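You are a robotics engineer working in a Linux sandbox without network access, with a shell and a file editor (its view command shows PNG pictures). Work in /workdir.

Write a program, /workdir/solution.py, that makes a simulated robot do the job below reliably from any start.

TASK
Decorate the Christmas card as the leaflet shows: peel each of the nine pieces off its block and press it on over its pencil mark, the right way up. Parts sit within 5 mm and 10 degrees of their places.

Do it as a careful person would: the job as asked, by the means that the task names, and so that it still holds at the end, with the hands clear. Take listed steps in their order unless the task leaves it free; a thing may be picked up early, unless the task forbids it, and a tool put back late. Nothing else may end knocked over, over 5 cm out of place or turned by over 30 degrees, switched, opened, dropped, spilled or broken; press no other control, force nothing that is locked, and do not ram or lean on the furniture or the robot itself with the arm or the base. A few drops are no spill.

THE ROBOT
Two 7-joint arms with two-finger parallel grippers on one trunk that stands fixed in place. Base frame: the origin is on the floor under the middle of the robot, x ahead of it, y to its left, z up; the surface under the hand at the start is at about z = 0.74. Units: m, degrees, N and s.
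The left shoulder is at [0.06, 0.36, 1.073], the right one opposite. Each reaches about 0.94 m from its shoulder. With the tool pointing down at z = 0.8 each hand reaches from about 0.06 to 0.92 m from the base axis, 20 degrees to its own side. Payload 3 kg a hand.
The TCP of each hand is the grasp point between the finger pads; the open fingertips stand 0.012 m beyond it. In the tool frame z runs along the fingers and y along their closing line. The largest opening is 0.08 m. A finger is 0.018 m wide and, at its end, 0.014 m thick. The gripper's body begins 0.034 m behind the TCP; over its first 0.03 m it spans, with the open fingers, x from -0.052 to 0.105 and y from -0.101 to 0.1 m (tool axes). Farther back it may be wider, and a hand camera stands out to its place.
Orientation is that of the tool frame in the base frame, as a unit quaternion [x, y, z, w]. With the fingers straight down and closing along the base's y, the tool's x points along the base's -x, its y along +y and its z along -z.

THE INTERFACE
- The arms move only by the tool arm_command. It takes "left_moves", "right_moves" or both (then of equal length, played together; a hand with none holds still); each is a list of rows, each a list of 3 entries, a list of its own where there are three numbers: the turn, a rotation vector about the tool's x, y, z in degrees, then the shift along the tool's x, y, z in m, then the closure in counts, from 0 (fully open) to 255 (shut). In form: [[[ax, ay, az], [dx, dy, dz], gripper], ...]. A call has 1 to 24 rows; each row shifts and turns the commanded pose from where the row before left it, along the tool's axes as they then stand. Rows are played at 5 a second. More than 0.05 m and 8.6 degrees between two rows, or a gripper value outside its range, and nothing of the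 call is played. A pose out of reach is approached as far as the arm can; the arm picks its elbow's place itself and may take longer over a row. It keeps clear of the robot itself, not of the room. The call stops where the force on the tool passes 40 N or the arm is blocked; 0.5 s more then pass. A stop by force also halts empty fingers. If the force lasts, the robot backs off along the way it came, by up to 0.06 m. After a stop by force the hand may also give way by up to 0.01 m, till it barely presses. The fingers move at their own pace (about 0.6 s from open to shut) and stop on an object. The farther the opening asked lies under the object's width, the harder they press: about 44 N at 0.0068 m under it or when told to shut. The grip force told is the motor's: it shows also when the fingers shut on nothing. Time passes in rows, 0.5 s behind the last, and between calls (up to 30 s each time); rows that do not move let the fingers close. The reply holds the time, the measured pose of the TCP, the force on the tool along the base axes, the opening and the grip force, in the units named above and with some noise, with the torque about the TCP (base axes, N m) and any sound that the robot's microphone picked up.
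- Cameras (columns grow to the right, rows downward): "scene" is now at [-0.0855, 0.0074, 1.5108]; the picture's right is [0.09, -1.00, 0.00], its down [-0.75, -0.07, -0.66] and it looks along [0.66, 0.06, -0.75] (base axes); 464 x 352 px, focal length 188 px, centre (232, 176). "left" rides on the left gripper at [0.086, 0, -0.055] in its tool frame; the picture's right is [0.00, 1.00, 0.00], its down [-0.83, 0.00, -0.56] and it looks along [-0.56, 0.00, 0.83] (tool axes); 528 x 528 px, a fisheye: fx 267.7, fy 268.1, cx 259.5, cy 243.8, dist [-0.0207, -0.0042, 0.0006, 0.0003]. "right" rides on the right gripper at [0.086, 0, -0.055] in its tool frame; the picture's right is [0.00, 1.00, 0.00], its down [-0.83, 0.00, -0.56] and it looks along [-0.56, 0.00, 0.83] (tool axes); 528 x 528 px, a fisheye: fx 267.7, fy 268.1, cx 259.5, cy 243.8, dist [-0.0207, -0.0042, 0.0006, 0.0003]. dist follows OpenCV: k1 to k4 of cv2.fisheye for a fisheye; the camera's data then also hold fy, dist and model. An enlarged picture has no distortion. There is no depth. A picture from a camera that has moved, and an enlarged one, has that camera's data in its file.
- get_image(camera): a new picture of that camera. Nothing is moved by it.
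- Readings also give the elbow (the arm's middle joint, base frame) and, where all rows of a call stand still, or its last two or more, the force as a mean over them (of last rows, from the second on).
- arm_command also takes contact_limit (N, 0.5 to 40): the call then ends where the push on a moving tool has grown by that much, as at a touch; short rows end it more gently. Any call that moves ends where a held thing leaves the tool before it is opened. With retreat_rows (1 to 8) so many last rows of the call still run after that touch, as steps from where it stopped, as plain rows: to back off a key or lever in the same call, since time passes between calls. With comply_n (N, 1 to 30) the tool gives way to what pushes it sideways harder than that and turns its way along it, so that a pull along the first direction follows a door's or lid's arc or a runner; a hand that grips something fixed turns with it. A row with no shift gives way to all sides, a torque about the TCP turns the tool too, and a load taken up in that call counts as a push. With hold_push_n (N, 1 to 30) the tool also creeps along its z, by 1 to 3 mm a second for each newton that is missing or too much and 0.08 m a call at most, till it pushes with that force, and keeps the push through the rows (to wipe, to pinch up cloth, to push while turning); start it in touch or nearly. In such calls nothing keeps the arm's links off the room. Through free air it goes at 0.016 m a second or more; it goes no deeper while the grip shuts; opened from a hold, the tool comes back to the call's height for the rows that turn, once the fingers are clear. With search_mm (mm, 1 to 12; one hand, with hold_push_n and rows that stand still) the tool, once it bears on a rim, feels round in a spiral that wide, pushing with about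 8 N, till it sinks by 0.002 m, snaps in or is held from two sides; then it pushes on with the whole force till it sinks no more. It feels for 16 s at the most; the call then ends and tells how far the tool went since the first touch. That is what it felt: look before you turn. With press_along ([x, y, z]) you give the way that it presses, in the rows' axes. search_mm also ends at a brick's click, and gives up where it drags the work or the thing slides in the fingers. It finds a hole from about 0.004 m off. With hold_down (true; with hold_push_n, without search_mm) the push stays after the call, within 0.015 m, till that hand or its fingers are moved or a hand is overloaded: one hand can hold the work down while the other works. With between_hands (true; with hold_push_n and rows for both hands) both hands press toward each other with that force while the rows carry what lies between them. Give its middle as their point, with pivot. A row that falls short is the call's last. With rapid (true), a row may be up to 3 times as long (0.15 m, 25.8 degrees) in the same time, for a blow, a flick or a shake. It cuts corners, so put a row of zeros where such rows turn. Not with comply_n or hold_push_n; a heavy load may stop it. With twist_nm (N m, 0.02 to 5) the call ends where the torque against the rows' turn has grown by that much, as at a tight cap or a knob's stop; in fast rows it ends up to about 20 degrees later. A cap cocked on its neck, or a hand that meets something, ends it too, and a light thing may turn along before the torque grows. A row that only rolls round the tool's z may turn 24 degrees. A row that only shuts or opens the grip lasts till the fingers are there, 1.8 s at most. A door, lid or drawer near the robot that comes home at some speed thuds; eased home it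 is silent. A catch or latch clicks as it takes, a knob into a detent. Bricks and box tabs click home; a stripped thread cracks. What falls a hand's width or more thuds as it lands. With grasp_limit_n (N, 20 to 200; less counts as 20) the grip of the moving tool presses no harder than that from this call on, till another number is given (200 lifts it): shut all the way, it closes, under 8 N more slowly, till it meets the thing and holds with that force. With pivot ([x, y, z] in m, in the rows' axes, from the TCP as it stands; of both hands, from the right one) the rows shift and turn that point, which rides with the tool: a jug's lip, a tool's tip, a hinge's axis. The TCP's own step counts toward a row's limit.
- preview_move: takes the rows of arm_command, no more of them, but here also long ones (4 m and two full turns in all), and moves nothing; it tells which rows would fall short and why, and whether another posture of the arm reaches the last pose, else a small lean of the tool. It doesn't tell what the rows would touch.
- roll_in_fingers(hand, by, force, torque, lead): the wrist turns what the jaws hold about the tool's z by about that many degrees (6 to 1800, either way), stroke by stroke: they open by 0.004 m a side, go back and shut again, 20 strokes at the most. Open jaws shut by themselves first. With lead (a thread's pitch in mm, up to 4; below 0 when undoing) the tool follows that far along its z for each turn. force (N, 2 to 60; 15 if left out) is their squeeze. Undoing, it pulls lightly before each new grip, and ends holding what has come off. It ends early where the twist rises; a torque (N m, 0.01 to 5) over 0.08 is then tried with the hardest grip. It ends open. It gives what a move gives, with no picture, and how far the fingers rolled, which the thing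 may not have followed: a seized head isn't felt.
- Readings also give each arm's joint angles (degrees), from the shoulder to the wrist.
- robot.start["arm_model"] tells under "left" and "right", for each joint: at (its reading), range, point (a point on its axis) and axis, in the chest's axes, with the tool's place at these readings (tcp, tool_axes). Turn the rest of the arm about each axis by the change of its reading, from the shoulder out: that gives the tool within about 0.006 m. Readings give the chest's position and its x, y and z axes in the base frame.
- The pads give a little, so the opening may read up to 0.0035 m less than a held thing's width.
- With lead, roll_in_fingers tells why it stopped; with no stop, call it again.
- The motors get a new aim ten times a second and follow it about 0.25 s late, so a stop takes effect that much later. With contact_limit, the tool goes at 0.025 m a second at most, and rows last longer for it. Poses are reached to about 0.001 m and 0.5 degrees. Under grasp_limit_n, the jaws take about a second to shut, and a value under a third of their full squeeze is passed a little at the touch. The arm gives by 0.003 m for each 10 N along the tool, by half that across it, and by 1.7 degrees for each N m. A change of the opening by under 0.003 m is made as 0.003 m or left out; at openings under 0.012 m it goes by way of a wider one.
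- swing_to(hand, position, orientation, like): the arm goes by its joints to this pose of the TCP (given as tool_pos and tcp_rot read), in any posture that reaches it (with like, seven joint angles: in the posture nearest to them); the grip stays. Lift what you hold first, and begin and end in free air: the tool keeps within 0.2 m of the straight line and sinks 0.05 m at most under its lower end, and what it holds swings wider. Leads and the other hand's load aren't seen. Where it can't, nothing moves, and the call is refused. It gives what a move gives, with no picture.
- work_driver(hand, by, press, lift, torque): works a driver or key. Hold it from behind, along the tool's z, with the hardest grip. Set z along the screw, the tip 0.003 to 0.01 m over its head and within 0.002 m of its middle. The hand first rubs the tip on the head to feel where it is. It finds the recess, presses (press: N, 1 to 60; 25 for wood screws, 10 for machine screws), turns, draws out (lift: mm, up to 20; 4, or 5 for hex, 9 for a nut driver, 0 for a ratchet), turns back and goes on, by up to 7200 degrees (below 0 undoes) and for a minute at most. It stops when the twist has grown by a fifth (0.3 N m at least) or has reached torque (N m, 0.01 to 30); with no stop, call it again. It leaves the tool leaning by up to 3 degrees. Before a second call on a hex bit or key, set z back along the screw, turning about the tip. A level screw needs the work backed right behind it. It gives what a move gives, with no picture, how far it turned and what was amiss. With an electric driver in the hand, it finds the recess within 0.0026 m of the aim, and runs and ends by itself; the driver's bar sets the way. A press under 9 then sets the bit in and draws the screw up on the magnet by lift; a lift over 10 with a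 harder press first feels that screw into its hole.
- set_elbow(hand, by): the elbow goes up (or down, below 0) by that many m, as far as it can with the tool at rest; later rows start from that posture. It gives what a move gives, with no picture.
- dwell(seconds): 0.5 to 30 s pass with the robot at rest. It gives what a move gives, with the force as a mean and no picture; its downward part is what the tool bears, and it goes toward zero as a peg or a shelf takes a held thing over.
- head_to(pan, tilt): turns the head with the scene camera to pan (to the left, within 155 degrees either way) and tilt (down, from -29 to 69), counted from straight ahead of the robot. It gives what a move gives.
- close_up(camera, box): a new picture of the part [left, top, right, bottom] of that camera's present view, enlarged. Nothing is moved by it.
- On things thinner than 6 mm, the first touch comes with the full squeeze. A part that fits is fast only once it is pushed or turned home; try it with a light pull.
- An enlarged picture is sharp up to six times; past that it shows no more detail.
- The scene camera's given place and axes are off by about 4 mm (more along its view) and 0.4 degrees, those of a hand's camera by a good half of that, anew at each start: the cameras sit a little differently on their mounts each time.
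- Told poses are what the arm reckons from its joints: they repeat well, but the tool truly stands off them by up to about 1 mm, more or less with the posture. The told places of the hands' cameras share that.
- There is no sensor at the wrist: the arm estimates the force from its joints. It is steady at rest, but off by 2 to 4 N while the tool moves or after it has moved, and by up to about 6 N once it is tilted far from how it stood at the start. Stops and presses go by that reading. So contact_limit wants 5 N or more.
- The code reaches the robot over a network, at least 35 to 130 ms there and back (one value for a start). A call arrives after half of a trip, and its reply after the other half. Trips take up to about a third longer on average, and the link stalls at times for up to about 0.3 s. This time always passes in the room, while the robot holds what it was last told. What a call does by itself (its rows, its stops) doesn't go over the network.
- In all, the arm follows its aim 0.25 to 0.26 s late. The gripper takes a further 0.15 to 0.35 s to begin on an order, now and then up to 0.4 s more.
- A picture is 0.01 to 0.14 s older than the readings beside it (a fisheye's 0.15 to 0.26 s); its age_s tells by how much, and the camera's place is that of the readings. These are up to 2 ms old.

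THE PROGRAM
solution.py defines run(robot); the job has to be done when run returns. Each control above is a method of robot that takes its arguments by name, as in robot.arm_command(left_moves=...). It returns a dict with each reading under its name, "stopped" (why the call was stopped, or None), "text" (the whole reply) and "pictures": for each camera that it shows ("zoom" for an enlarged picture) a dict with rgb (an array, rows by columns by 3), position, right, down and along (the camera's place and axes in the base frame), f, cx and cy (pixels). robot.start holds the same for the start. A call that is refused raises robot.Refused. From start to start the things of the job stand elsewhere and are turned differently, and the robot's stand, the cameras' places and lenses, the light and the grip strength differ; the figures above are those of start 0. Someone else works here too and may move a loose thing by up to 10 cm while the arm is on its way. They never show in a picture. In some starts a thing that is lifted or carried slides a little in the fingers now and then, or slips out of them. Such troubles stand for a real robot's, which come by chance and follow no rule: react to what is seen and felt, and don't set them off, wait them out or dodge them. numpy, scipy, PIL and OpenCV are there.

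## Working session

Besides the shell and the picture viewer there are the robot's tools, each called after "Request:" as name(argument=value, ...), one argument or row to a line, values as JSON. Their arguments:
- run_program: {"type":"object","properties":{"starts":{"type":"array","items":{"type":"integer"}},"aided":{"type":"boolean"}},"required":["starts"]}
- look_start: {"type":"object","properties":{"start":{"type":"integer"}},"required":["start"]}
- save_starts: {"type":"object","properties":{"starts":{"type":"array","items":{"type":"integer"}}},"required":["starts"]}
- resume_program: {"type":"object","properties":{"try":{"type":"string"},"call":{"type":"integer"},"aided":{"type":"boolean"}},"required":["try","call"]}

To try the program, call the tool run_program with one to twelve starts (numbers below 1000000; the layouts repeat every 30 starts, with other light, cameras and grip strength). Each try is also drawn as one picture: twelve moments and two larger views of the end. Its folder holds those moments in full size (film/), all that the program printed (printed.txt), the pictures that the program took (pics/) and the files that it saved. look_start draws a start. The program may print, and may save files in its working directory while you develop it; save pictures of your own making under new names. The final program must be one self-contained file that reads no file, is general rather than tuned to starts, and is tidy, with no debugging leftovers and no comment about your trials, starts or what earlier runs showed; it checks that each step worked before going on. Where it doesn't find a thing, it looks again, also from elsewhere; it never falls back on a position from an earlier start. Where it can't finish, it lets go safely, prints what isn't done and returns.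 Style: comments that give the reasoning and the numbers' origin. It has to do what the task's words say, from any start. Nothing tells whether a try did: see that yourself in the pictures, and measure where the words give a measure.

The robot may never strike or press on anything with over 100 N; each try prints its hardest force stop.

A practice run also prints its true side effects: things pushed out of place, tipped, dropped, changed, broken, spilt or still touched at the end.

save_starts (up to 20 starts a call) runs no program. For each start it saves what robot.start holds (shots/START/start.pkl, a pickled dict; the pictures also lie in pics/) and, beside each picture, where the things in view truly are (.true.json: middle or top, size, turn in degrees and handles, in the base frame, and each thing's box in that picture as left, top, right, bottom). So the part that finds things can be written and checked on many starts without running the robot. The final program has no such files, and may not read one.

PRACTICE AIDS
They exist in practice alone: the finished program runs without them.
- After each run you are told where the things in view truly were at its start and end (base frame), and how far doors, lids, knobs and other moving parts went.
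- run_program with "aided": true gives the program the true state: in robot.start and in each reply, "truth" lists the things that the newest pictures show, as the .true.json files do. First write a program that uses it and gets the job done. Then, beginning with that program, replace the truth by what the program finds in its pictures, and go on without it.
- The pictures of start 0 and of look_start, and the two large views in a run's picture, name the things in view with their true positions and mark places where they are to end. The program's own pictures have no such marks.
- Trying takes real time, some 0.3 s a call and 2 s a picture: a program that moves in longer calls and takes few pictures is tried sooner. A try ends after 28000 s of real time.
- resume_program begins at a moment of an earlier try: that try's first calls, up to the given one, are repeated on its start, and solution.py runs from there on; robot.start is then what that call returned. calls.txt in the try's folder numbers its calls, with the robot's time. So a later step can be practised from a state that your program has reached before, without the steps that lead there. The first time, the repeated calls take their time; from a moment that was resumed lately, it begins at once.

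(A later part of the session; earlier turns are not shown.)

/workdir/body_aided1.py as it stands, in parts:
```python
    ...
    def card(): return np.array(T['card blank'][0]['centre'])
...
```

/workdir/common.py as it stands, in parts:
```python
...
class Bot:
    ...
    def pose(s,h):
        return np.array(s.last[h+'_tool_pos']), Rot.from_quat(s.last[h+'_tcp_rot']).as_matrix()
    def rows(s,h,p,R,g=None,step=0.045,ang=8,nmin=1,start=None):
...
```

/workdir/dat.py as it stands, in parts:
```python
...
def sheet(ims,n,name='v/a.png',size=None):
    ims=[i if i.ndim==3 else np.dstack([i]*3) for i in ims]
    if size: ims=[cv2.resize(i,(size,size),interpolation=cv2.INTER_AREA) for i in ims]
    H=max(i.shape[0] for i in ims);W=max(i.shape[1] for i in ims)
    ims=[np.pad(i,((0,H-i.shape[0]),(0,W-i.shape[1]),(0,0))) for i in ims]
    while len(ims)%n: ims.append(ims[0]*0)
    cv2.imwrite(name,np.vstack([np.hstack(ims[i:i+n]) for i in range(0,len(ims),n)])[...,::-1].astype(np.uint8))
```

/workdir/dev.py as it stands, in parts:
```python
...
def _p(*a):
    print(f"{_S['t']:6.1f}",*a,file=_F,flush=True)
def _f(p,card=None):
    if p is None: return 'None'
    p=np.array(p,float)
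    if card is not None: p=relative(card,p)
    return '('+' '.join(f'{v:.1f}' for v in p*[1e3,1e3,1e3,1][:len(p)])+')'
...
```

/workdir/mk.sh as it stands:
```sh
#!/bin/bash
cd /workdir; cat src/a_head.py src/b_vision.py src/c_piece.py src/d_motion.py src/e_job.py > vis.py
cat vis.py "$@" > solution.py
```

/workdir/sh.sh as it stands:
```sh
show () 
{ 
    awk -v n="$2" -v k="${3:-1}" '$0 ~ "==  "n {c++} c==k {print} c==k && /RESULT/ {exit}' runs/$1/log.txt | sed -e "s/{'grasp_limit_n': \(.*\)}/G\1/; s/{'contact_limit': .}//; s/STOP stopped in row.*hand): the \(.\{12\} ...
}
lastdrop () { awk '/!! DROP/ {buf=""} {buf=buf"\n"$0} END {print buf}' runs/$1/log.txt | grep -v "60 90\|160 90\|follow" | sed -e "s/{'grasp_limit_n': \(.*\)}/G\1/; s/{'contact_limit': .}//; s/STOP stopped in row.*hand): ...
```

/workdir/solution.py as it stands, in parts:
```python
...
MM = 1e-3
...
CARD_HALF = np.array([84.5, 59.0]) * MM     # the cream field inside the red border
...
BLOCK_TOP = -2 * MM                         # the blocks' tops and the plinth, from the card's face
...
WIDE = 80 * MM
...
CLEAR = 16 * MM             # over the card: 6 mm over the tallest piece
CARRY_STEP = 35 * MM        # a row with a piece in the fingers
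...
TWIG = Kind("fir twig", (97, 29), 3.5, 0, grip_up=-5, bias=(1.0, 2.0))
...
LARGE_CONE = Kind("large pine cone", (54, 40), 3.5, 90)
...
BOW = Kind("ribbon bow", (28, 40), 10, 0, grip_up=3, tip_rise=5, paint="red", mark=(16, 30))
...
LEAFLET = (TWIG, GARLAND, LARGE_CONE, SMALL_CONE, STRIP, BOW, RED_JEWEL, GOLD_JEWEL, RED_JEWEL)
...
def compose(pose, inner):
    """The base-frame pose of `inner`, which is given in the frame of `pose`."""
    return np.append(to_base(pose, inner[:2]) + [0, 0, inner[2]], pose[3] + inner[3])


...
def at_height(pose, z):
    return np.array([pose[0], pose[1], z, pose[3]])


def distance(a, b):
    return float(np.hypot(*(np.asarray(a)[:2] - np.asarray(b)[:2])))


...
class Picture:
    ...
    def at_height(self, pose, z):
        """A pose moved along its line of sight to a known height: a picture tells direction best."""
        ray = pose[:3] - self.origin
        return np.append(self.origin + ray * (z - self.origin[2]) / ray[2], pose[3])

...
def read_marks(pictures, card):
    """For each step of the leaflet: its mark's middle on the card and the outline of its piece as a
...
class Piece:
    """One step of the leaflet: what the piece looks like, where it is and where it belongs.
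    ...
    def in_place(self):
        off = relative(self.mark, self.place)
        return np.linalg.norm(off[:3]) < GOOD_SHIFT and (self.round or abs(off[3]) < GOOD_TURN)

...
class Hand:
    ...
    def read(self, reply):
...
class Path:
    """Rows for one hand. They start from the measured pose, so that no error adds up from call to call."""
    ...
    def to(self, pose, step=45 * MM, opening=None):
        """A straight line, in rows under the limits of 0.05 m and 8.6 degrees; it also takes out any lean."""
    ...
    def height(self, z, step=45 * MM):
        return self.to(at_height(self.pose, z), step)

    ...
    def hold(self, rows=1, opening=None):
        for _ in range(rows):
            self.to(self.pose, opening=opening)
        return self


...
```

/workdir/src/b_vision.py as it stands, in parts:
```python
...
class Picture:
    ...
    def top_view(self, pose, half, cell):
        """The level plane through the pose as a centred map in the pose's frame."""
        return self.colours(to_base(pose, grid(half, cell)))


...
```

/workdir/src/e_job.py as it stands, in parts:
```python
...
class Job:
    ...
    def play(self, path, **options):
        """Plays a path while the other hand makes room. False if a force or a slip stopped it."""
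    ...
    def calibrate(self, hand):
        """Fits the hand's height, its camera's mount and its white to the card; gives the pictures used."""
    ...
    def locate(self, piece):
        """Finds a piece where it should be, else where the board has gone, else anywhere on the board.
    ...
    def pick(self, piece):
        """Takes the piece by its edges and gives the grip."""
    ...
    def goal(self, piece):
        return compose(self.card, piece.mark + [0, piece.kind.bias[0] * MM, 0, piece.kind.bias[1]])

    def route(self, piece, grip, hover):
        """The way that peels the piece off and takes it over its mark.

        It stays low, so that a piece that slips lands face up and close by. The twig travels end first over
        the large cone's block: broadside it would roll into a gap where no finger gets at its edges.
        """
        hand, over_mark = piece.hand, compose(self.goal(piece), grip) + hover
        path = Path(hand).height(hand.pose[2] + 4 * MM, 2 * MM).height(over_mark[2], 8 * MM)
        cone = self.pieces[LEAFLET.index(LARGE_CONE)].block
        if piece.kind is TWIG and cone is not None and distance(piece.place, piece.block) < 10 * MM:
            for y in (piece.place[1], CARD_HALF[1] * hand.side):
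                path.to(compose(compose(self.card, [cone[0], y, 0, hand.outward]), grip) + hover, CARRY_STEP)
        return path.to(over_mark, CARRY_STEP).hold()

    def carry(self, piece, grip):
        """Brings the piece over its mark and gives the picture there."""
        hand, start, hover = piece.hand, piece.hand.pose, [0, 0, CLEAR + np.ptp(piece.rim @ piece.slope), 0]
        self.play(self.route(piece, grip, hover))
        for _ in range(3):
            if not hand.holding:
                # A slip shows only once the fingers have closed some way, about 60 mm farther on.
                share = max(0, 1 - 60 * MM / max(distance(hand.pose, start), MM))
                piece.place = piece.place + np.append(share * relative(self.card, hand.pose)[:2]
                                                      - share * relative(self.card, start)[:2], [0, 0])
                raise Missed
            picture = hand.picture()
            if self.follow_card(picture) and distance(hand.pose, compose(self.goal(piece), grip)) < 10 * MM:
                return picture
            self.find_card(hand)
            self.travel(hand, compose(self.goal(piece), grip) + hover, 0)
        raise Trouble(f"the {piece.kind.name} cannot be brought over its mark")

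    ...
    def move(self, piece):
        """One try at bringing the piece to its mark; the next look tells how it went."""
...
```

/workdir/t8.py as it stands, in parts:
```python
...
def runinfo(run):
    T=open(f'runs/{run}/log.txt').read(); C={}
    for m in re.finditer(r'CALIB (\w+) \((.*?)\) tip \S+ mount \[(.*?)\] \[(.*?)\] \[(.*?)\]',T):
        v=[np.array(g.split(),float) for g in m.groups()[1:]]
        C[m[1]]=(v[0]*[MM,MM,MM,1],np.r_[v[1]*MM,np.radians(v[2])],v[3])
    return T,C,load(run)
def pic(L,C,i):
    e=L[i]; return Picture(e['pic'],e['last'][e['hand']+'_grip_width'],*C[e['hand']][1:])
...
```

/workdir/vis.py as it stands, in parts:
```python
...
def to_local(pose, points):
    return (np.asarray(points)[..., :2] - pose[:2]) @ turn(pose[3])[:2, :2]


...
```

View /workdir/start0/pics/000_scene.png

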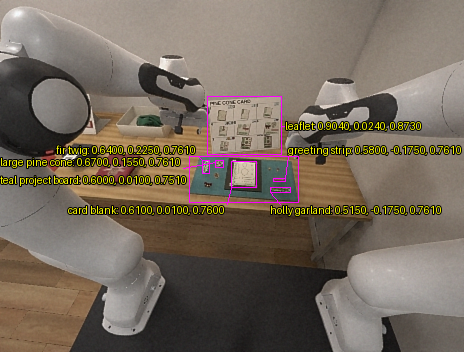

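```bash
cd /workdir && cp -r src src_v3 && python - <<'EOF'
p='src/e_job.py'; s=open(p).read()
old=s[s.index('    def route(self'):s.index('    def carry(self')]
new='''    def waypoints(self, piece):
        """Places that a piece passes on its way from its block, in the card's frame.

        A narrow piece that slips over a block's long edge rolls off it, so it travels end first: the bow
        along its own block, the twig along the large cone's.
        """
        hand, cone = piece.hand, self.pieces[LEAFLET.index(LARGE_CONE)].block
        if distance(piece.place, piece.block) > 10 * MM:
            return []
        if piece.kind is BOW:
            return [at_height(compose(piece.place, [0, -CARRY_STEP * hand.side, 0, 0]), 0)]
        if piece.kind is TWIG and cone is not None:
            return [np.array([cone[0], y, 0, hand.outward]) for y in (piece.place[1], CARD_HALF[1] * hand.side)]
        return []

    def route(self, piece, grip, hover):
        """Peels the piece off and takes it over its mark: low, so that it lands face up if it slips."""
        hand, over_mark = piece.hand, compose(self.goal(piece), grip) + hover
        path = Path(hand).height(hand.pose[2] + 4 * MM, 2 * MM).height(over_mark[2], 8 * MM)
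        for place in self.waypoints(piece):
            path.to(compose(compose(self.card, place), grip) + hover, CARRY_STEP)
        return path.to(over_mark, CARRY_STEP).hold()

'''
open(p,'w').write(s.replace(old,new))
EOF
cat > exp_bow.py <<'EOF'

# ---------------- experiment: let the bow fall again and again near the start of its real route
def _decorate(self):
    global CARRY_STEP
    hand=self.hands[1]
    marks=read_marks(self.calibrate(hand),self.card)
    self.pieces=[Piece(kind,*mark) for kind,mark in zip(LEAFLET,marks)]
    piece=self.pieces[5]; piece.hand=hand; piece.place=np.array([-0.1,0.18,BLOCK_TOP,-10])
    rng=np.random.default_rng(int(abs(self.card[0]*1e7+self.card[1]*1e8)))
    for n in range(4):
        if not self.locate(piece): return
        try: grip=self.pick(piece)
        except Missed: return
        CARRY_STEP0=CARRY_STEP
        path=self.route(piece,grip,[0,0,CLEAR,0])
        far=[i for i,r in enumerate(path.rows) if np.hypot(*r[1][:2])>8*MM]
        k=far[0]+int(rng.choice([-2,-1,-1,-1,0,0])); c=int(round(255*(1-(hand.opening+rng.choice([6,12,20])*MM)/WIDE)))
        path.rows=path.rows[:k+4]
        for r in path.rows[k:]: r[2]=c
        path.rows+=[[[0,0,0],[0,0,0],c]]*2; path.closure=c
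        self.play(path)
        _p('!! DROP',piece.kind.name,_f(piece.place)); j=0
        while True:
            if not self.locate(piece): _p('OUTCOME lost',k-far[0],[ (t['tilt'],_f([*t['centre'][:2],0,0],self.card)) for t in _S['truth'] if 'bow' in t['name']]); return
            if j==0: first=piece.place; tilt=[t['tilt'] for t in _S['truth'] if 'bow' in t['name']]
            if piece.in_place(): _p('OUTCOME',j,k-far[0],_f(first),tilt); break
            if j==6: _p('OUTCOME stuck',_f(first),_f(piece.place)); return
            self.move(piece); j+=1
        try: grip=self.pick(piece)
        except Missed: return
        t=compose(compose(self.card,piece.block),grip)
        self.play(Path(hand).height(t[2]+CLEAR+4*MM,8*MM).to(t+[0,0,CLEAR+4*MM,0],CARRY_STEP).hold().to(t,5*MM).hold().hold(opening=hand.opening+8*MM))
        piece.place=piece.block; piece.tried=[]
Job.decorate=_decorate
EOF
./mk.sh dev.py exp_bow.py; python -c "import ast;ast.parse(open('solution.py').read())"
```

```text
(no output)
```

Request:
run_program(
  starts=[0,1,2,3,4,5],
  aided=true,
)

```text
start 0: the program ran to its end; ended at 96 s after 53 calls; force stops 0; side effects: none; picture: runs/039_start0/film.png
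truly, at the start (base frame, m): fir twig middle [0.64, 0.225, 0.761], turned -90.0 degrees; holly garland middle [0.515, -0.175, 0.761], turned -90.0 degrees; large pine cone middle [0.67, 0.155, 0.761], turned -110.0 degrees; small pine cone middle [0.58, 0.155, 0.761], turned -65.0 degrees; greeting strip middle [0.58, -0.175, 0.761], turned -84.0 degrees; wired ribbon bow middle [0.51, 0.19, 0.764], turned -100.0 degrees; red jewel middle [0.655, -0.175, 0.762], turned -90.0 degrees; gold jewel middle [0.655, -0.13, 0.762], turned -90.0 degrees; red jewel middle [0.655, -0.22, 0.762], turned -90.0 degrees; card blank middle [0.61, 0.01, 0.76], turned -90.0 degrees; teal project board middle [0.6, 0.01, 0.751], turned -90.0 degrees; leaflet middle [0.904, 0.024, 0.873], turned -78.0 degrees
truly, at the end (base frame, m): fir twig middle [0.64, 0.225, 0.761], turned -90.0 degrees; holly garland middle [0.515, -0.175, 0.761], turned -90.0 degrees; large pine cone middle [0.67, 0.155, 0.761], turned -110.0 degrees; small pine cone middle [0.58, 0.155, 0.761], turned -65.0 degrees; greeting strip middle [0.58, -0.175, 0.761], turned -84.0 degrees; wired ribbon bow middle [0.522, 0.183, 0.764], turned -101.0 degrees; red jewel middle [0.655, -0.175, 0.762], turned -90.0 degrees; gold jewel middle [0.655, -0.13, 0.762], turned -90.0 degrees; red jewel middle [0.655, -0.22, 0.762], turned -90.0 degrees; card blank middle [0.61, 0.01, 0.76], turned -90.0 degrees; teal project board middle [0.6, 0.01, 0.751], turned -90.0 degrees; leaflet middle [0.904, 0.024, 0.873], turned -78.0 degrees; folded red t-shirt middle [0.595, 0.706, 0.771], turned -89.0 degrees; folded red t-shirt middle [0.605, 0.71, 0.75], turned -91.0 degrees
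Not done: fir twig, holly garland, large pine cone, small pine cone, greeting strip, ribbon bow, red jewel, gold jewel, red jewel

start 1: the program ran to its end; ended at 61 s after 33 calls; force stops 0; side effects: none; picture: runs/039_start1/film.png
truly, at the start (base frame, m): fir twig middle [0.64, 0.275, 0.761], turned -90.0 degrees; holly garland middle [0.515, -0.125, 0.761], turned -90.0 degrees; large pine cone middle [0.67, 0.205, 0.761], turned -110.0 degrees; small pine cone middle [0.58, 0.205, 0.761], turned -65.0 degrees; greeting strip middle [0.58, -0.125, 0.761], turned -84.0 degrees; wired ribbon bow middle [0.51, 0.24, 0.764], turned -100.0 degrees; red jewel middle [0.655, -0.125, 0.762], turned -90.0 degrees; gold jewel middle [0.655, -0.08, 0.762], turned -90.0 degrees; red jewel middle [0.655, -0.17, 0.762], turned -90.0 degrees; card blank middle [0.61, 0.06, 0.76], turned -90.0 degrees; teal project board middle [0.6, 0.06, 0.751], turned -90.0 degrees; leaflet middle [0.904, 0.117, 0.873], turned -93.0 degrees
truly, at the end (base frame, m): fir twig middle [0.64, 0.275, 0.761], turned -90.0 degrees; holly garland middle [0.515, -0.125, 0.761], turned -90.0 degrees; large pine cone middle [0.67, 0.205, 0.761], turned -110.0 degrees; small pine cone middle [0.58, 0.205, 0.761], turned -65.0 degrees; greeting strip middle [0.58, -0.125, 0.761], turned -84.0 degrees; wired ribbon bow middle [0.522, 0.231, 0.764], turned -100.0 degrees; red jewel middle [0.655, -0.125, 0.762], turned -90.0 degrees; gold jewel middle [0.655, -0.08, 0.762], turned -90.0 degrees; red jewel middle [0.655, -0.17, 0.762], turned -90.0 degrees; card blank middle [0.61, 0.06, 0.76], turned -90.0 degrees; teal project board middle [0.6, 0.06, 0.751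], turned -90.0 degrees; leaflet middle [0.904, 0.117, 0.873], turned -93.0 degrees; folded red t-shirt middle [0.595, 0.756, 0.771], turned -89.0 degrees; folded red t-shirt middle [0.605, 0.76, 0.75], turned -91.0 degrees
Not done: fir twig, holly garland, large pine cone, small pine cone, greeting strip, ribbon bow, red jewel, gold jewel, red jewel

start 2: the program ran to its end; ended at 166 s after 106 calls; force stops 0; side effects: none; picture: runs/039_start2/film.png
truly, at the start (base frame, m): fir twig middle [0.49, 0.225, 0.761], turned -90.0 degrees; holly garland middle [0.365, -0.175, 0.761], turned -90.0 degrees; large pine cone middle [0.52, 0.155, 0.761], turned -110.0 degrees; small pine cone middle [0.43, 0.155, 0.761], turned -65.0 degrees; greeting strip middle [0.43, -0.175, 0.761], turned -84.0 degrees; wired ribbon bow middle [0.36, 0.19, 0.764], turned -100.0 degrees; red jewel middle [0.505, -0.175, 0.762], turned -90.0 degrees; gold jewel middle [0.505, -0.13, 0.762], turned -90.0 degrees; red jewel middle [0.505, -0.22, 0.762], turned -90.0 degrees; card blank middle [0.46, 0.01, 0.76], turned -90.0 degrees; teal project board middle [0.45, 0.01, 0.751], turned -90.0 degrees; leaflet middle [0.751, 0.037, 0.873], turned -87.0 degrees
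truly, at the end (base frame, m): fir twig middle [0.49, 0.225, 0.761], turned -90.0 degrees; holly garland middle [0.365, -0.175, 0.761], turned -90.0 degrees; large pine cone middle [0.52, 0.155, 0.761], turned -110.0 degrees; small pine cone middle [0.43, 0.155, 0.761], turned -65.0 degrees; greeting strip middle [0.43, -0.175, 0.761], turned -84.0 degrees; wired ribbon bow middle [0.355, 0.19, 0.764], turned -100.0 degrees; red jewel middle [0.505, -0.175, 0.762], turned -90.0 degrees; gold jewel middle [0.505, -0.13, 0.762], turned -90.0 degrees; red jewel middle [0.505, -0.22, 0.762], turned -90.0 degrees; card blank middle [0.46, 0.01, 0.76], turned -90.0 degrees; teal project board middle [0.45, 0.01, 0.751], turned -90.0 degrees; leaflet middle [0.751, 0.037, 0.873], turned -87.0 degrees; folded red t-shirt middle [0.445, 0.705, 0.771], turned -89.0 degrees; folded red t-shirt middle [0.455, 0.71, 0.75], turned -91.0 degrees
Not done: fir twig, holly garland, large pine cone, small pine cone, greeting strip, ribbon bow, red jewel, gold jewel, red jewel

start 3: the program ran to its end; ended at 58 s after 32 calls; force stops 0; side effects: none; picture: runs/039_start3/film.png
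truly, at the start (base frame, m): fir twig middle [0.54, 0.225, 0.761], turned -90.0 degrees; holly garland middle [0.415, -0.175, 0.761], turned -90.0 degrees; large pine cone middle [0.57, 0.155, 0.761], turned -110.0 degrees; small pine cone middle [0.48, 0.155, 0.761], turned -65.0 degrees; greeting strip middle [0.48, -0.175, 0.761], turned -84.0 degrees; wired ribbon bow middle [0.41, 0.19, 0.764], turned -100.0 degrees; red jewel middle [0.555, -0.175, 0.762], turned -90.0 degrees; gold jewel middle [0.555, -0.13, 0.762], turned -90.0 degrees; red jewel middle [0.555, -0.22, 0.762], turned -90.0 degrees; card blank middle [0.51, 0.01, 0.76], turned -90.0 degrees; leaflet middle [0.802, 0.017, 0.873], turned -93.0 degrees; teal project board middle [0.5, 0.01, 0.751], turned -90.0 degrees
truly, at the end (base frame, m): fir twig middle [0.54, 0.225, 0.761], turned -90.0 degrees; holly garland middle [0.415, -0.175, 0.761], turned -90.0 degrees; large pine cone middle [0.57, 0.155, 0.761], turned -110.0 degrees; small pine cone middle [0.48, 0.155, 0.761], turned -65.0 degrees; greeting strip middle [0.48, -0.175, 0.761], turned -84.0 degrees; wired ribbon bow middle [0.423, 0.188, 0.764], turned -100.0 degrees; red jewel middle [0.555, -0.175, 0.762], turned -90.0 degrees; gold jewel middle [0.555, -0.13, 0.762], turned -90.0 degrees; red jewel middle [0.555, -0.22, 0.762], turned -90.0 degrees; card blank middle [0.51, 0.01, 0.76], turned -90.0 degrees; teal project board middle [0.5, 0.01, 0.751], turned -90.0 degrees; leaflet middle [0.802, 0.017, 0.873], turned -93.0 degrees; folded red t-shirt middle [0.495, 0.705, 0.771], turned -89.0 degrees; folded red t-shirt middle [0.505, 0.709, 0.75], turned -91.0 degrees
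Not done: fir twig, holly garland, large pine cone, small pine cone, greeting strip, ribbon bow, red jewel, gold jewel, red jewel

start 4: the program ran to its end; ended at 90 s after 58 calls; force stops 0; side effects: none; picture: runs/039_start4/film.png
truly, at the start (base frame, m): fir twig middle [0.59, 0.175, 0.761], turned -90.0 degrees; holly garland middle [0.465, -0.225, 0.761], turned -90.0 degrees; large pine cone middle [0.62, 0.105, 0.761], turned -110.0 degrees; small pine cone middle [0.53, 0.105, 0.761], turned -65.0 degrees; greeting strip middle [0.53, -0.225, 0.761], turned -84.0 degrees; wired ribbon bow middle [0.46, 0.14, 0.764], turned -100.0 degrees; red jewel middle [0.605, -0.225, 0.762], turned -90.0 degrees; gold jewel middle [0.605, -0.18, 0.762], turned -90.0 degrees; red jewel middle [0.605, -0.27, 0.762], turned -90.0 degrees; leaflet middle [0.846, -0.025, 0.873], turned -97.0 degrees; card blank middle [0.56, -0.04, 0.76], turned -90.0 degrees; teal project board middle [0.55, -0.04, 0.751], turned -90.0 degrees
truly, at the end (base frame, m): fir twig middle [0.59, 0.175, 0.761], turned -90.0 degrees; holly garland middle [0.465, -0.225, 0.761], turned -90.0 degrees; large pine cone middle [0.62, 0.105, 0.761], turned -110.0 degrees; small pine cone middle [0.53, 0.105, 0.761], turned -65.0 degrees; greeting strip middle [0.53, -0.225, 0.761], turned -84.0 degrees; wired ribbon bow middle [0.473, 0.139, 0.764], turned -99.0 degrees; red jewel middle [0.605, -0.225, 0.762], turned -90.0 degrees; gold jewel middle [0.605, -0.18, 0.762], turned -90.0 degrees; red jewel middle [0.605, -0.27, 0.762], turned -90.0 degrees; card blank middle [0.56, -0.04, 0.76], turned -90.0 degrees; teal project board middle [0.55, -0.04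, 0.751], turned -90.0 degrees; leaflet middle [0.846, -0.025, 0.873], turned -97.0 degrees; folded red t-shirt middle [0.545, 0.656, 0.771], turned -89.0 degrees; folded red t-shirt middle [0.555, 0.66, 0.75], turned -91.0 degrees
Not done: fir twig, holly garland, large pine cone, small pine cone, greeting strip, ribbon bow, red jewel, gold jewel, red jewel

start 5: the program ran to its end; ended at 61 s after 32 calls; force stops 0; side effects: none; picture: runs/039_start5/film.png
truly, at the start (base frame, m): fir twig middle [0.49, 0.275, 0.761], turned -90.0 degrees; holly garland middle [0.365, -0.125, 0.761], turned -90.0 degrees; large pine cone middle [0.52, 0.205, 0.761], turned -110.0 degrees; small pine cone middle [0.43, 0.205, 0.761], turned -65.0 degrees; greeting strip middle [0.43, -0.125, 0.761], turned -84.0 degrees; wired ribbon bow middle [0.36, 0.24, 0.764], turned -100.0 degrees; red jewel middle [0.505, -0.125, 0.762], turned -90.0 degrees; gold jewel middle [0.505, -0.08, 0.762], turned -90.0 degrees; red jewel middle [0.505, -0.17, 0.762], turned -90.0 degrees; card blank middle [0.46, 0.06, 0.76], turned -90.0 degrees; teal project board middle [0.45, 0.06, 0.751], turned -90.0 degrees; leaflet middle [0.757, 0.051, 0.873], turned -86.0 degrees
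truly, at the end (base frame, m): fir twig middle [0.49, 0.275, 0.761], turned -90.0 degrees; holly garland middle [0.365, -0.125, 0.761], turned -90.0 degrees; large pine cone middle [0.52, 0.205, 0.761], turned -110.0 degrees; small pine cone middle [0.43, 0.205, 0.761], turned -65.0 degrees; greeting strip middle [0.43, -0.125, 0.761], turned -84.0 degrees; wired ribbon bow middle [0.372, 0.235, 0.764], turned -100.0 degrees; red jewel middle [0.505, -0.125, 0.762], turned -90.0 degrees; gold jewel middle [0.505, -0.08, 0.762], turned -90.0 degrees; red jewel middle [0.505, -0.17, 0.762], turned -90.0 degrees; card blank middle [0.46, 0.06, 0.76], turned -90.0 degrees; teal project board middle [0.45, 0.06, 0.751], turned -90.0 degrees; leaflet middle [0.757, 0.051, 0.873], turned -86.0 degrees; folded red t-shirt middle [0.445, 0.755, 0.771], turned -89.0 degrees; folded red t-shirt middle [0.455, 0.76, 0.75], turned -91.0 degrees
Not done: fir twig, holly garland, large pine cone, small pine cone, greeting strip, ribbon bow, red jewel, gold jewel, red jewel
```

```bash
cd /workdir && grep OUTCOME runs/039_start*/log.txt; . ./sh.sh; lastdrop 039_start3 6; grep -B8 "DROP" runs/039_start3/log.txt | cut -c1-200
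```

```text
runs/039_start0/log.txt:  44.3 OUTCOME 1 -1 (-100.8 177.2 -2.0 -10.4) [0]
runs/039_start0/log.txt:  89.1 OUTCOME lost -1 [(90, '(-88.9 173.3 -761.9 -0.1)')]
runs/039_start1/log.txt:  54.7 OUTCOME lost 0 [(90, '(-84.6 172.6 -758.0 -1.2)')]
runs/039_start2/log.txt:  54.8 OUTCOME 2 0 (-102.7 161.7 -4.6 -17.0) [21]
runs/039_start2/log.txt:  86.6 OUTCOME 1 -1 (-100.2 179.4 -2.0 -10.1) [0]
runs/039_start2/log.txt: 119.4 OUTCOME 1 -1 (-103.4 173.5 -2.0 -10.7) [0]
runs/039_start2/log.txt: 155.2 OUTCOME 1 0 (-107.2 155.9 -6.4 -14.6) [16]
runs/039_start3/log.txt:  51.2 OUTCOME lost -1 [(90, '(-87.5 178.0 -757.8 0.2)')]
runs/039_start4/log.txt:  58.3 OUTCOME 2 0 (-101.7 166.9 -2.1 -15.9) [24]
runs/039_start5/log.txt:  53.2 OUTCOME lost -1 [(90, '(-87.7 174.8 -758.3 0.0)')]

  24.3 !! DROP ribbon bow (-100.6 178.9 -2.0 -10.5)
  25.4    play l 3 (-40.7 179.2 63.0 0.0)  F [1.3, -1.4, 0.1] w 80.1 0.1 G200 
  25.4   find ribbon bow #4 10 15 -> (-93.7 176.8 -2.0 -10.5) 0.4 0.03s TRUE (-86.6 176.9 -7.8 -9.9) tilt 90
  25.4 !! NOT SIGHTED ribbon bow
  28.3    play l 6 (46.1 -0.5 132.2 0.1)  F [1.5, 0.6, 0.6] w 80.1 0.1 G200 
  14.5 CALIB left (509.2 10.9 757.8 -0.1) tip 15.3 mount [-0.2 -0.4  0.9] [-0.72  0.02 -0.05] [1.04 1.01 0.95]
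  17.9    play l 12 (-39.5 179.8 63.9 0.4) err (0.5 -0.3 0.9 0.2) F [0.4, -2.0, -0.2] w 80.1 0.1 {'grasp_limit_n': 200}  elb -0.35 
  17.9   find ribbon bow #3 10 15 -> (-100.6 178.9 -2.0 -10.5) 0.96 0.03s TRUE (-99.6 178.9 1.2 -9.9) tilt 0
  17.9  grip (3.0 0.0 5.0 0.0) at (-97.6 178.3 3.0 -10.5) open 54.0 width 40.0 price 0.0 slope [0. 0.]
  19.3    play l 3 (-98.6 178.4 16.3 -10.5) err (-1.0 0.1 0.3 -0.1) F [1.8, 0.5, -1.0] w 53.9 0.1 {'grasp_limit_n': 200}  elb -0.35 
  20.5    play l 3 (-97.2 177.9 3.2 -10.5) err (0.4 -0.4 0.2 -0.1) F [0.5, 2.1, 0.0] w 53.9 0.0 {'contact_limit': 8}  elb -0.35 
  21.7    play l 1 (-96.9 178.8 3.2 -10.4) err (0.3 0.9 0.0 0.1) F [-0.5, 1.1, 0.0] w 39.2 17.1 {'grasp_limit_n': 20}  elb -0.35 
  24.3    play l 10 (-87.4 116.4 20.3 -8.0) err (-52.2 80.9 -0.7 -8.0) F [0.9, 0.0, -0.6] w 51.1 0.1   elb -0.35 
  24.3 !! DROP ribbon bow (-100.6 178.9 -2.0 -10.5)
```

```bash
cd /workdir && cat t8.py dat.py | head -70; ls runs/039_start3/pics | head -20
```

```text
from vis import *; from dat import *; import re,sys
np.set_printoptions(precision=1,suppress=True,linewidth=200)
def runinfo(run):
    T=open(f'runs/{run}/log.txt').read(); C={}
    for m in re.finditer(r'CALIB (\w+) \((.*?)\) tip \S+ mount \[(.*?)\] \[(.*?)\] \[(.*?)\]',T):
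        v=[np.array(g.split(),float) for g in m.groups()[1:]]
        C[m[1]]=(v[0]*[MM,MM,MM,1],np.r_[v[1]*MM,np.radians(v[2])],v[3])
    return T,C,load(run)
def pic(L,C,i):
    e=L[i]; return Picture(e['pic'],e['last'][e['hand']+'_grip_width'],*C[e['hand']][1:])
if __name__=='__main__':
  ims=[]
  for run in sys.argv[1:]:
    T,C,L=runinfo(run)
    for m in re.finditer(r'follow #(\d+) (\w+)',T):
        i=int(m[1]); p=pic(L,C,i); card=C[L[i]['hand']][0]
        if p.origin[2]>0.86 : continue
        pts,n,ex=border_points(p,card,3*MM); good=np.abs(border_misses(card,pts,n))<2*MM
        f=fit_card(p,card)
        print(run[4:],i,m[2],np.abs(n[good]).sum(0),np.abs(ex).sum(0),None if f is None else (f-card)*[1e3,1e3,1e3,1],end=' | ')
        if m[2]=='False':
            rgb,seen=p.top_view(card,(0.11,0.09),0.4*MM); a=(np.clip(rgb,0,255)*np.where(seen,1,0.6)[...,None]).astype(np.uint8).copy()
            for reach,col in ((12*MM,(0,255,0)),):
              for q in to_local(card,border_points(p,card,reach)[0]): cv2.circle(a,(int(q[1]/0.4e-3+a.shape[1]//2),int(q[0]/0.4e-3+a.shape[0]//2)),2,col,-1)
            ims.append(a[::-1,::-1])
    print()
  if ims: sheet(ims,4)
import pickle,numpy as np,cv2
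def load(run):
    L=pickle.load(open(f'runs/{run}/log.pkl','rb'))
    for e in L: e['pic']['rgb']=cv2.imdecode(e['pic']['rgb'],1)
    return L
def sheet(ims,n,name='v/a.png',size=None):
    ims=[i if i.ndim==3 else np.dstack([i]*3) for i in ims]
    if size: ims=[cv2.resize(i,(size,size),interpolation=cv2.INTER_AREA) for i in ims]
    H=max(i.shape[0] for i in ims);W=max(i.shape[1] for i in ims)
    ims=[np.pad(i,((0,H-i.shape[0]),(0,W-i.shape[1]),(0,0))) for i in ims]
    while len(ims)%n: ims.append(ims[0]*0)
    cv2.imwrite(name,np.vstack([np.hstack(ims[i:i+n]) for i in range(0,len(ims),n)])[...,::-1].astype(np.uint8))
000_left.json
000_left.png
000_right.json
000_right.png
000_scene.json
000_scene.png
002_left.json
002_left.png
011_left.json
011_left.png
013_left.json
013_left.png
016_left.json
016_left.png
023_left.json
023_left.png
025_left.json
025_left.png
028_left.json
028_left.png
```

```bash
cd /workdir && python - <<'EOF'
from t8 import *
T,C,L=runinfo('039_start3')
card=C['left'][0]
ims=[]
for i in (3,4,7,8):
    p=pic(L,C,i)
    c=compose(card,[-0.095,0.178,0,0])
    # perspective crop
    rgb,seen=p.top_view(c,(0.04,0.04),0.2*MM)
    ims.append(np.clip(rgb,0,255).astype(np.uint8)[::-1,::-1])
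    print(i,to_local(c,p.origin)*1e3,(p.origin[2]-c[2])*1e3)
sheet(ims,4)
print([t for t in L[4]['truth'] if 'bow' in t['name']])
print([t for t in L[3]['truth'] if 'bow' in t['name']])
EOF
```

```text
3 [-30.4   1.5] 131.9295800000001
4 [-31.6   1.3] 131.13193000000012
7 [-5.3 40.4] 200.33027000000004
8 [95.2 41.5] 201.13048000000012
[{'name': 'wired ribbon bow', 'centre': [0.423, 0.188, 0.764], 'size': [0.04, 0.028, 0.01], 'yaw': -100.0, 'tilt': 90, 'foot_top_z': [0.75, 0.778]}]
[{'name': 'wired ribbon bow', 'centre': [0.41, 0.19, 0.764], 'size': [0.04, 0.028, 0.01], 'yaw': -100.0, 'tilt': 0, 'foot_top_z': [0.759, 0.769]}]
```

View /workdir/v/a.png

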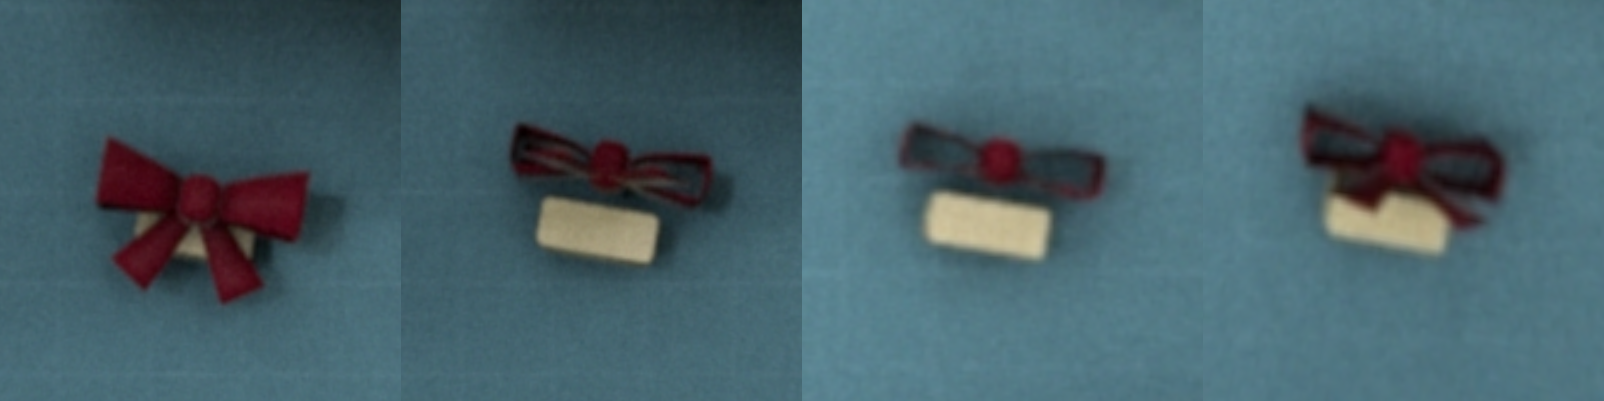

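```bash
cd /workdir && python - <<'EOF'
p='src/e_job.py'; s=open(p).read()
old=s[s.index('    def waypoints(self'):s.index('    def carry(self')]
new='''    def waypoints(self, piece):
        """Places that a piece passes on its way from its block, in the card's frame; it rises to the first.

        A piece that slips over a block's long edge rolls off it. So the twig travels end first along the large
        cone's block, and the bow along its own, with its heavy loops drawn back 6 mm over the block's middle.
        """
        side, cone = piece.hand.side, self.pieces[LEAFLET.index(LARGE_CONE)].block
        if distance(piece.place, piece.block) < 10 * MM:
            if piece.kind is BOW:
                return [compose(piece.place, [-6 * MM, -y * side, 0, 0]) for y in (0, CARRY_STEP)]
            if piece.kind is TWIG and cone is not None:
                return [piece.place] + [np.array([cone[0], y, 0, piece.hand.outward])
                                        for y in (piece.place[1], CARD_HALF[1] * side)]
        return [piece.place]

    def route(self, piece, grip, hover):
        """Peels the piece off and takes it over its mark: low, so that it lands face up if it slips."""
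        hand, over_mark = piece.hand, compose(self.goal(piece), grip) + hover
        places = self.waypoints(piece)
        path = Path(hand).height(hand.pose[2] + 4 * MM, 2 * MM)
        path.to(at_height(hand.pose + compose(self.card, places[0]) - compose(self.card, piece.place), over_mark[2]), 8 * MM)
        for place in places[1:]:
            path.to(at_height(compose(compose(self.card, place), grip), over_mark[2]), CARRY_STEP)
        return path.to(over_mark, CARRY_STEP).hold()

'''
open(p,'w').write(s.replace(old,new))
EOF
./mk.sh dev.py exp_bow.py; python -c "import ast;ast.parse(open('solution.py').read())"
```

```text
(no output)
```

Request:
run_program(
  starts=[0,1,3,5],
  aided=true,
)

```text
start 0: the program ran to its end; ended at 73 s after 46 calls; force stops 0; side effects: none; picture: runs/040_start0/film.png
truly, at the start (base frame, m): fir twig middle [0.64, 0.225, 0.761], turned -90.0 degrees; holly garland middle [0.515, -0.175, 0.761], turned -90.0 degrees; large pine cone middle [0.67, 0.155, 0.761], turned -110.0 degrees; small pine cone middle [0.58, 0.155, 0.761], turned -65.0 degrees; greeting strip middle [0.58, -0.175, 0.761], turned -84.0 degrees; wired ribbon bow middle [0.51, 0.19, 0.764], turned -100.0 degrees; red jewel middle [0.655, -0.175, 0.762], turned -90.0 degrees; gold jewel middle [0.655, -0.13, 0.762], turned -90.0 degrees; red jewel middle [0.655, -0.22, 0.762], turned -90.0 degrees; card blank middle [0.61, 0.01, 0.76], turned -90.0 degrees; teal project board middle [0.6, 0.01, 0.751], turned -90.0 degrees; leaflet middle [0.904, 0.024, 0.873], turned -78.0 degrees
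truly, at the end (base frame, m): fir twig middle [0.64, 0.225, 0.761], turned -90.0 degrees; holly garland middle [0.515, -0.175, 0.761], turned -90.0 degrees; large pine cone middle [0.67, 0.155, 0.761], turned -110.0 degrees; small pine cone middle [0.58, 0.155, 0.761], turned -65.0 degrees; greeting strip middle [0.58, -0.175, 0.761], turned -84.0 degrees; wired ribbon bow middle [0.523, 0.189, 0.764], turned -100.0 degrees; red jewel middle [0.655, -0.175, 0.762], turned -90.0 degrees; gold jewel middle [0.655, -0.13, 0.762], turned -90.0 degrees; red jewel middle [0.655, -0.22, 0.762], turned -90.0 degrees; card blank middle [0.61, 0.01, 0.76], turned -90.0 degrees; teal project board middle [0.6, 0.01, 0.751], turned -90.0 degrees; folded red t-shirt middle [0.595, 0.706, 0.771], turned -89.0 degrees; leaflet middle [0.904, 0.024, 0.873], turned -78.0 degrees; folded red t-shirt middle [0.605, 0.71, 0.75], turned -91.0 degrees
Not done: fir twig, holly garland, large pine cone, small pine cone, greeting strip, ribbon bow, red jewel, gold jewel, red jewel

start 1: the program ran to its end; ended at 151 s after 99 calls; force stops 0; side effects: none; picture: runs/040_start1/film.png
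truly, at the start (base frame, m): fir twig middle [0.64, 0.275, 0.761], turned -90.0 degrees; holly garland middle [0.515, -0.125, 0.761], turned -90.0 degrees; large pine cone middle [0.67, 0.205, 0.761], turned -110.0 degrees; small pine cone middle [0.58, 0.205, 0.761], turned -65.0 degrees; greeting strip middle [0.58, -0.125, 0.761], turned -84.0 degrees; wired ribbon bow middle [0.51, 0.24, 0.764], turned -100.0 degrees; red jewel middle [0.655, -0.125, 0.762], turned -90.0 degrees; gold jewel middle [0.655, -0.08, 0.762], turned -90.0 degrees; red jewel middle [0.655, -0.17, 0.762], turned -90.0 degrees; card blank middle [0.61, 0.06, 0.76], turned -90.0 degrees; teal project board middle [0.6, 0.06, 0.751], turned -90.0 degrees; leaflet middle [0.904, 0.117, 0.873], turned -93.0 degrees
truly, at the end (base frame, m): fir twig middle [0.64, 0.275, 0.761], turned -90.0 degrees; holly garland middle [0.515, -0.125, 0.761], turned -90.0 degrees; large pine cone middle [0.67, 0.205, 0.761], turned -110.0 degrees; small pine cone middle [0.58, 0.205, 0.761], turned -65.0 degrees; greeting strip middle [0.58, -0.125, 0.761], turned -84.0 degrees; wired ribbon bow middle [0.548, 0.146, 0.764], turned -90.0 degrees; red jewel middle [0.655, -0.125, 0.762], turned -90.0 degrees; gold jewel middle [0.655, -0.08, 0.762], turned -90.0 degrees; red jewel middle [0.655, -0.17, 0.762], turned -90.0 degrees; card blank middle [0.61, 0.06, 0.76], turned -90.0 degrees; teal project board middle [0.6, 0.06, 0.751], turned -90.0 degrees; leaflet middle [0.904, 0.117, 0.873], turned -93.0 degrees; folded red t-shirt middle [0.595, 0.756, 0.771], turned -89.0 degrees; folded red t-shirt middle [0.605, 0.76, 0.75], turned -91.0 degrees
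Not done: fir twig, holly garland, large pine cone, small pine cone, greeting strip, ribbon bow, red jewel, gold jewel, red jewel

start 3: the program ran to its end; ended at 158 s after 104 calls; force stops 0; side effects: none; picture: runs/040_start3/film.png
truly, at the start (base frame, m): fir twig middle [0.54, 0.225, 0.761], turned -90.0 degrees; holly garland middle [0.415, -0.175, 0.761], turned -90.0 degrees; large pine cone middle [0.57, 0.155, 0.761], turned -110.0 degrees; small pine cone middle [0.48, 0.155, 0.761], turned -65.0 degrees; greeting strip middle [0.48, -0.175, 0.761], turned -84.0 degrees; wired ribbon bow middle [0.41, 0.19, 0.764], turned -100.0 degrees; red jewel middle [0.555, -0.175, 0.762], turned -90.0 degrees; gold jewel middle [0.555, -0.13, 0.762], turned -90.0 degrees; red jewel middle [0.555, -0.22, 0.762], turned -90.0 degrees; card blank middle [0.51, 0.01, 0.76], turned -90.0 degrees; leaflet middle [0.802, 0.017, 0.873], turned -93.0 degrees; teal project board middle [0.5, 0.01, 0.751], turned -90.0 degrees
truly, at the end (base frame, m): fir twig middle [0.54, 0.225, 0.761], turned -90.0 degrees; holly garland middle [0.415, -0.175, 0.761], turned -90.0 degrees; large pine cone middle [0.57, 0.155, 0.761], turned -110.0 degrees; small pine cone middle [0.48, 0.155, 0.761], turned -65.0 degrees; greeting strip middle [0.48, -0.175, 0.761], turned -84.0 degrees; wired ribbon bow middle [0.408, 0.192, 0.764], turned -101.0 degrees; red jewel middle [0.555, -0.175, 0.762], turned -90.0 degrees; gold jewel middle [0.555, -0.13, 0.762], turned -90.0 degrees; red jewel middle [0.555, -0.22, 0.762], turned -90.0 degrees; card blank middle [0.51, 0.01, 0.76], turned -90.0 degrees; teal project board middle [0.5, 0.01, 0.751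], turned -90.0 degrees; leaflet middle [0.802, 0.017, 0.873], turned -93.0 degrees; folded red t-shirt middle [0.495, 0.705, 0.771], turned -89.0 degrees; folded red t-shirt middle [0.505, 0.709, 0.75], turned -91.0 degrees
Not done: fir twig, holly garland, large pine cone, small pine cone, greeting strip, ribbon bow, red jewel, gold jewel, red jewel

start 5: the program ran to its end; ended at 155 s after 100 calls; force stops 1, the hardest at 40 N; side effects: none; picture: runs/040_start5/film.png
truly, at the start (base frame, m): fir twig middle [0.49, 0.275, 0.761], turned -90.0 degrees; holly garland middle [0.365, -0.125, 0.761], turned -90.0 degrees; large pine cone middle [0.52, 0.205, 0.761], turned -110.0 degrees; small pine cone middle [0.43, 0.205, 0.761], turned -65.0 degrees; greeting strip middle [0.43, -0.125, 0.761], turned -84.0 degrees; wired ribbon bow middle [0.36, 0.24, 0.764], turned -100.0 degrees; red jewel middle [0.505, -0.125, 0.762], turned -90.0 degrees; gold jewel middle [0.505, -0.08, 0.762], turned -90.0 degrees; red jewel middle [0.505, -0.17, 0.762], turned -90.0 degrees; card blank middle [0.46, 0.06, 0.76], turned -90.0 degrees; teal project board middle [0.45, 0.06, 0.751], turned -90.0 degrees; leaflet middle [0.757, 0.051, 0.873], turned -86.0 degrees
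truly, at the end (base frame, m): fir twig middle [0.49, 0.275, 0.761], turned -90.0 degrees; holly garland middle [0.365, -0.125, 0.761], turned -90.0 degrees; large pine cone middle [0.52, 0.205, 0.761], turned -110.0 degrees; small pine cone middle [0.43, 0.205, 0.761], turned -65.0 degrees; greeting strip middle [0.43, -0.125, 0.761], turned -84.0 degrees; wired ribbon bow middle [0.358, 0.243, 0.764], turned -100.0 degrees; red jewel middle [0.505, -0.125, 0.762], turned -90.0 degrees; gold jewel middle [0.505, -0.08, 0.762], turned -90.0 degrees; red jewel middle [0.505, -0.17, 0.762], turned -90.0 degrees; card blank middle [0.46, 0.06, 0.76], turned -90.0 degrees; teal project board middle [0.45, 0.06, 0.751], turned -90.0 degrees; leaflet middle [0.757, 0.051, 0.873], turned -86.0 degrees; folded red t-shirt middle [0.445, 0.755, 0.771], turned -89.0 degrees; folded red t-shirt middle [0.455, 0.76, 0.75], turned -91.0 degrees
Not done: fir twig, holly garland, large pine cone, small pine cone, greeting strip, ribbon bow, red jewel, gold jewel, red jewel
```

```bash
cd /workdir && grep OUTCOME runs/040_start*/log.txt
```

```text
runs/040_start0/log.txt:  38.9 OUTCOME 1 -2 (-102.5 181.7 -2.0 -10.3) [0]
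runs/040_start1/log.txt:  42.8 OUTCOME 1 0 (-101.3 180.5 -2.0 -10.4) [0]
runs/040_start1/log.txt:  75.8 OUTCOME 1 -1 (-106.4 178.7 -2.0 -9.0) [0]
runs/040_start1/log.txt: 112.0 OUTCOME 1 0 (-110.9 154.5 -11.0 -13.8) [15]
runs/040_start1/log.txt: 142.1 OUTCOME 1 -1 (-107.7 181.6 -2.0 -8.2) [0]
runs/040_start3/log.txt:  39.3 OUTCOME 1 -2 (-101.7 180.0 -2.0 -10.1) [0]
runs/040_start3/log.txt:  84.9 OUTCOME 2 0 (-111.4 162.2 -5.6 -16.5) [21]
runs/040_start3/log.txt: 115.8 OUTCOME 1 -1 (-109.5 176.4 -2.0 -11.3) [0]
runs/040_start3/log.txt: 148.3 OUTCOME 1 -2 (-104.3 183.4 -2.0 -11.6) [0]
runs/040_start5/log.txt:  41.3 OUTCOME 1 -1 (-105.5 176.9 -2.0 -10.3) [0]
runs/040_start5/log.txt:  74.7 OUTCOME 1 0 (-107.6 174.4 -2.0 -10.8) [0]
runs/040_start5/log.txt: 107.8 OUTCOME 1 -1 (-106.7 179.5 -2.0 -10.1) [0]
runs/040_start5/log.txt: 145.0 OUTCOME 1 0 (-112.0 145.1 -11.0 -10.6) [0]
```

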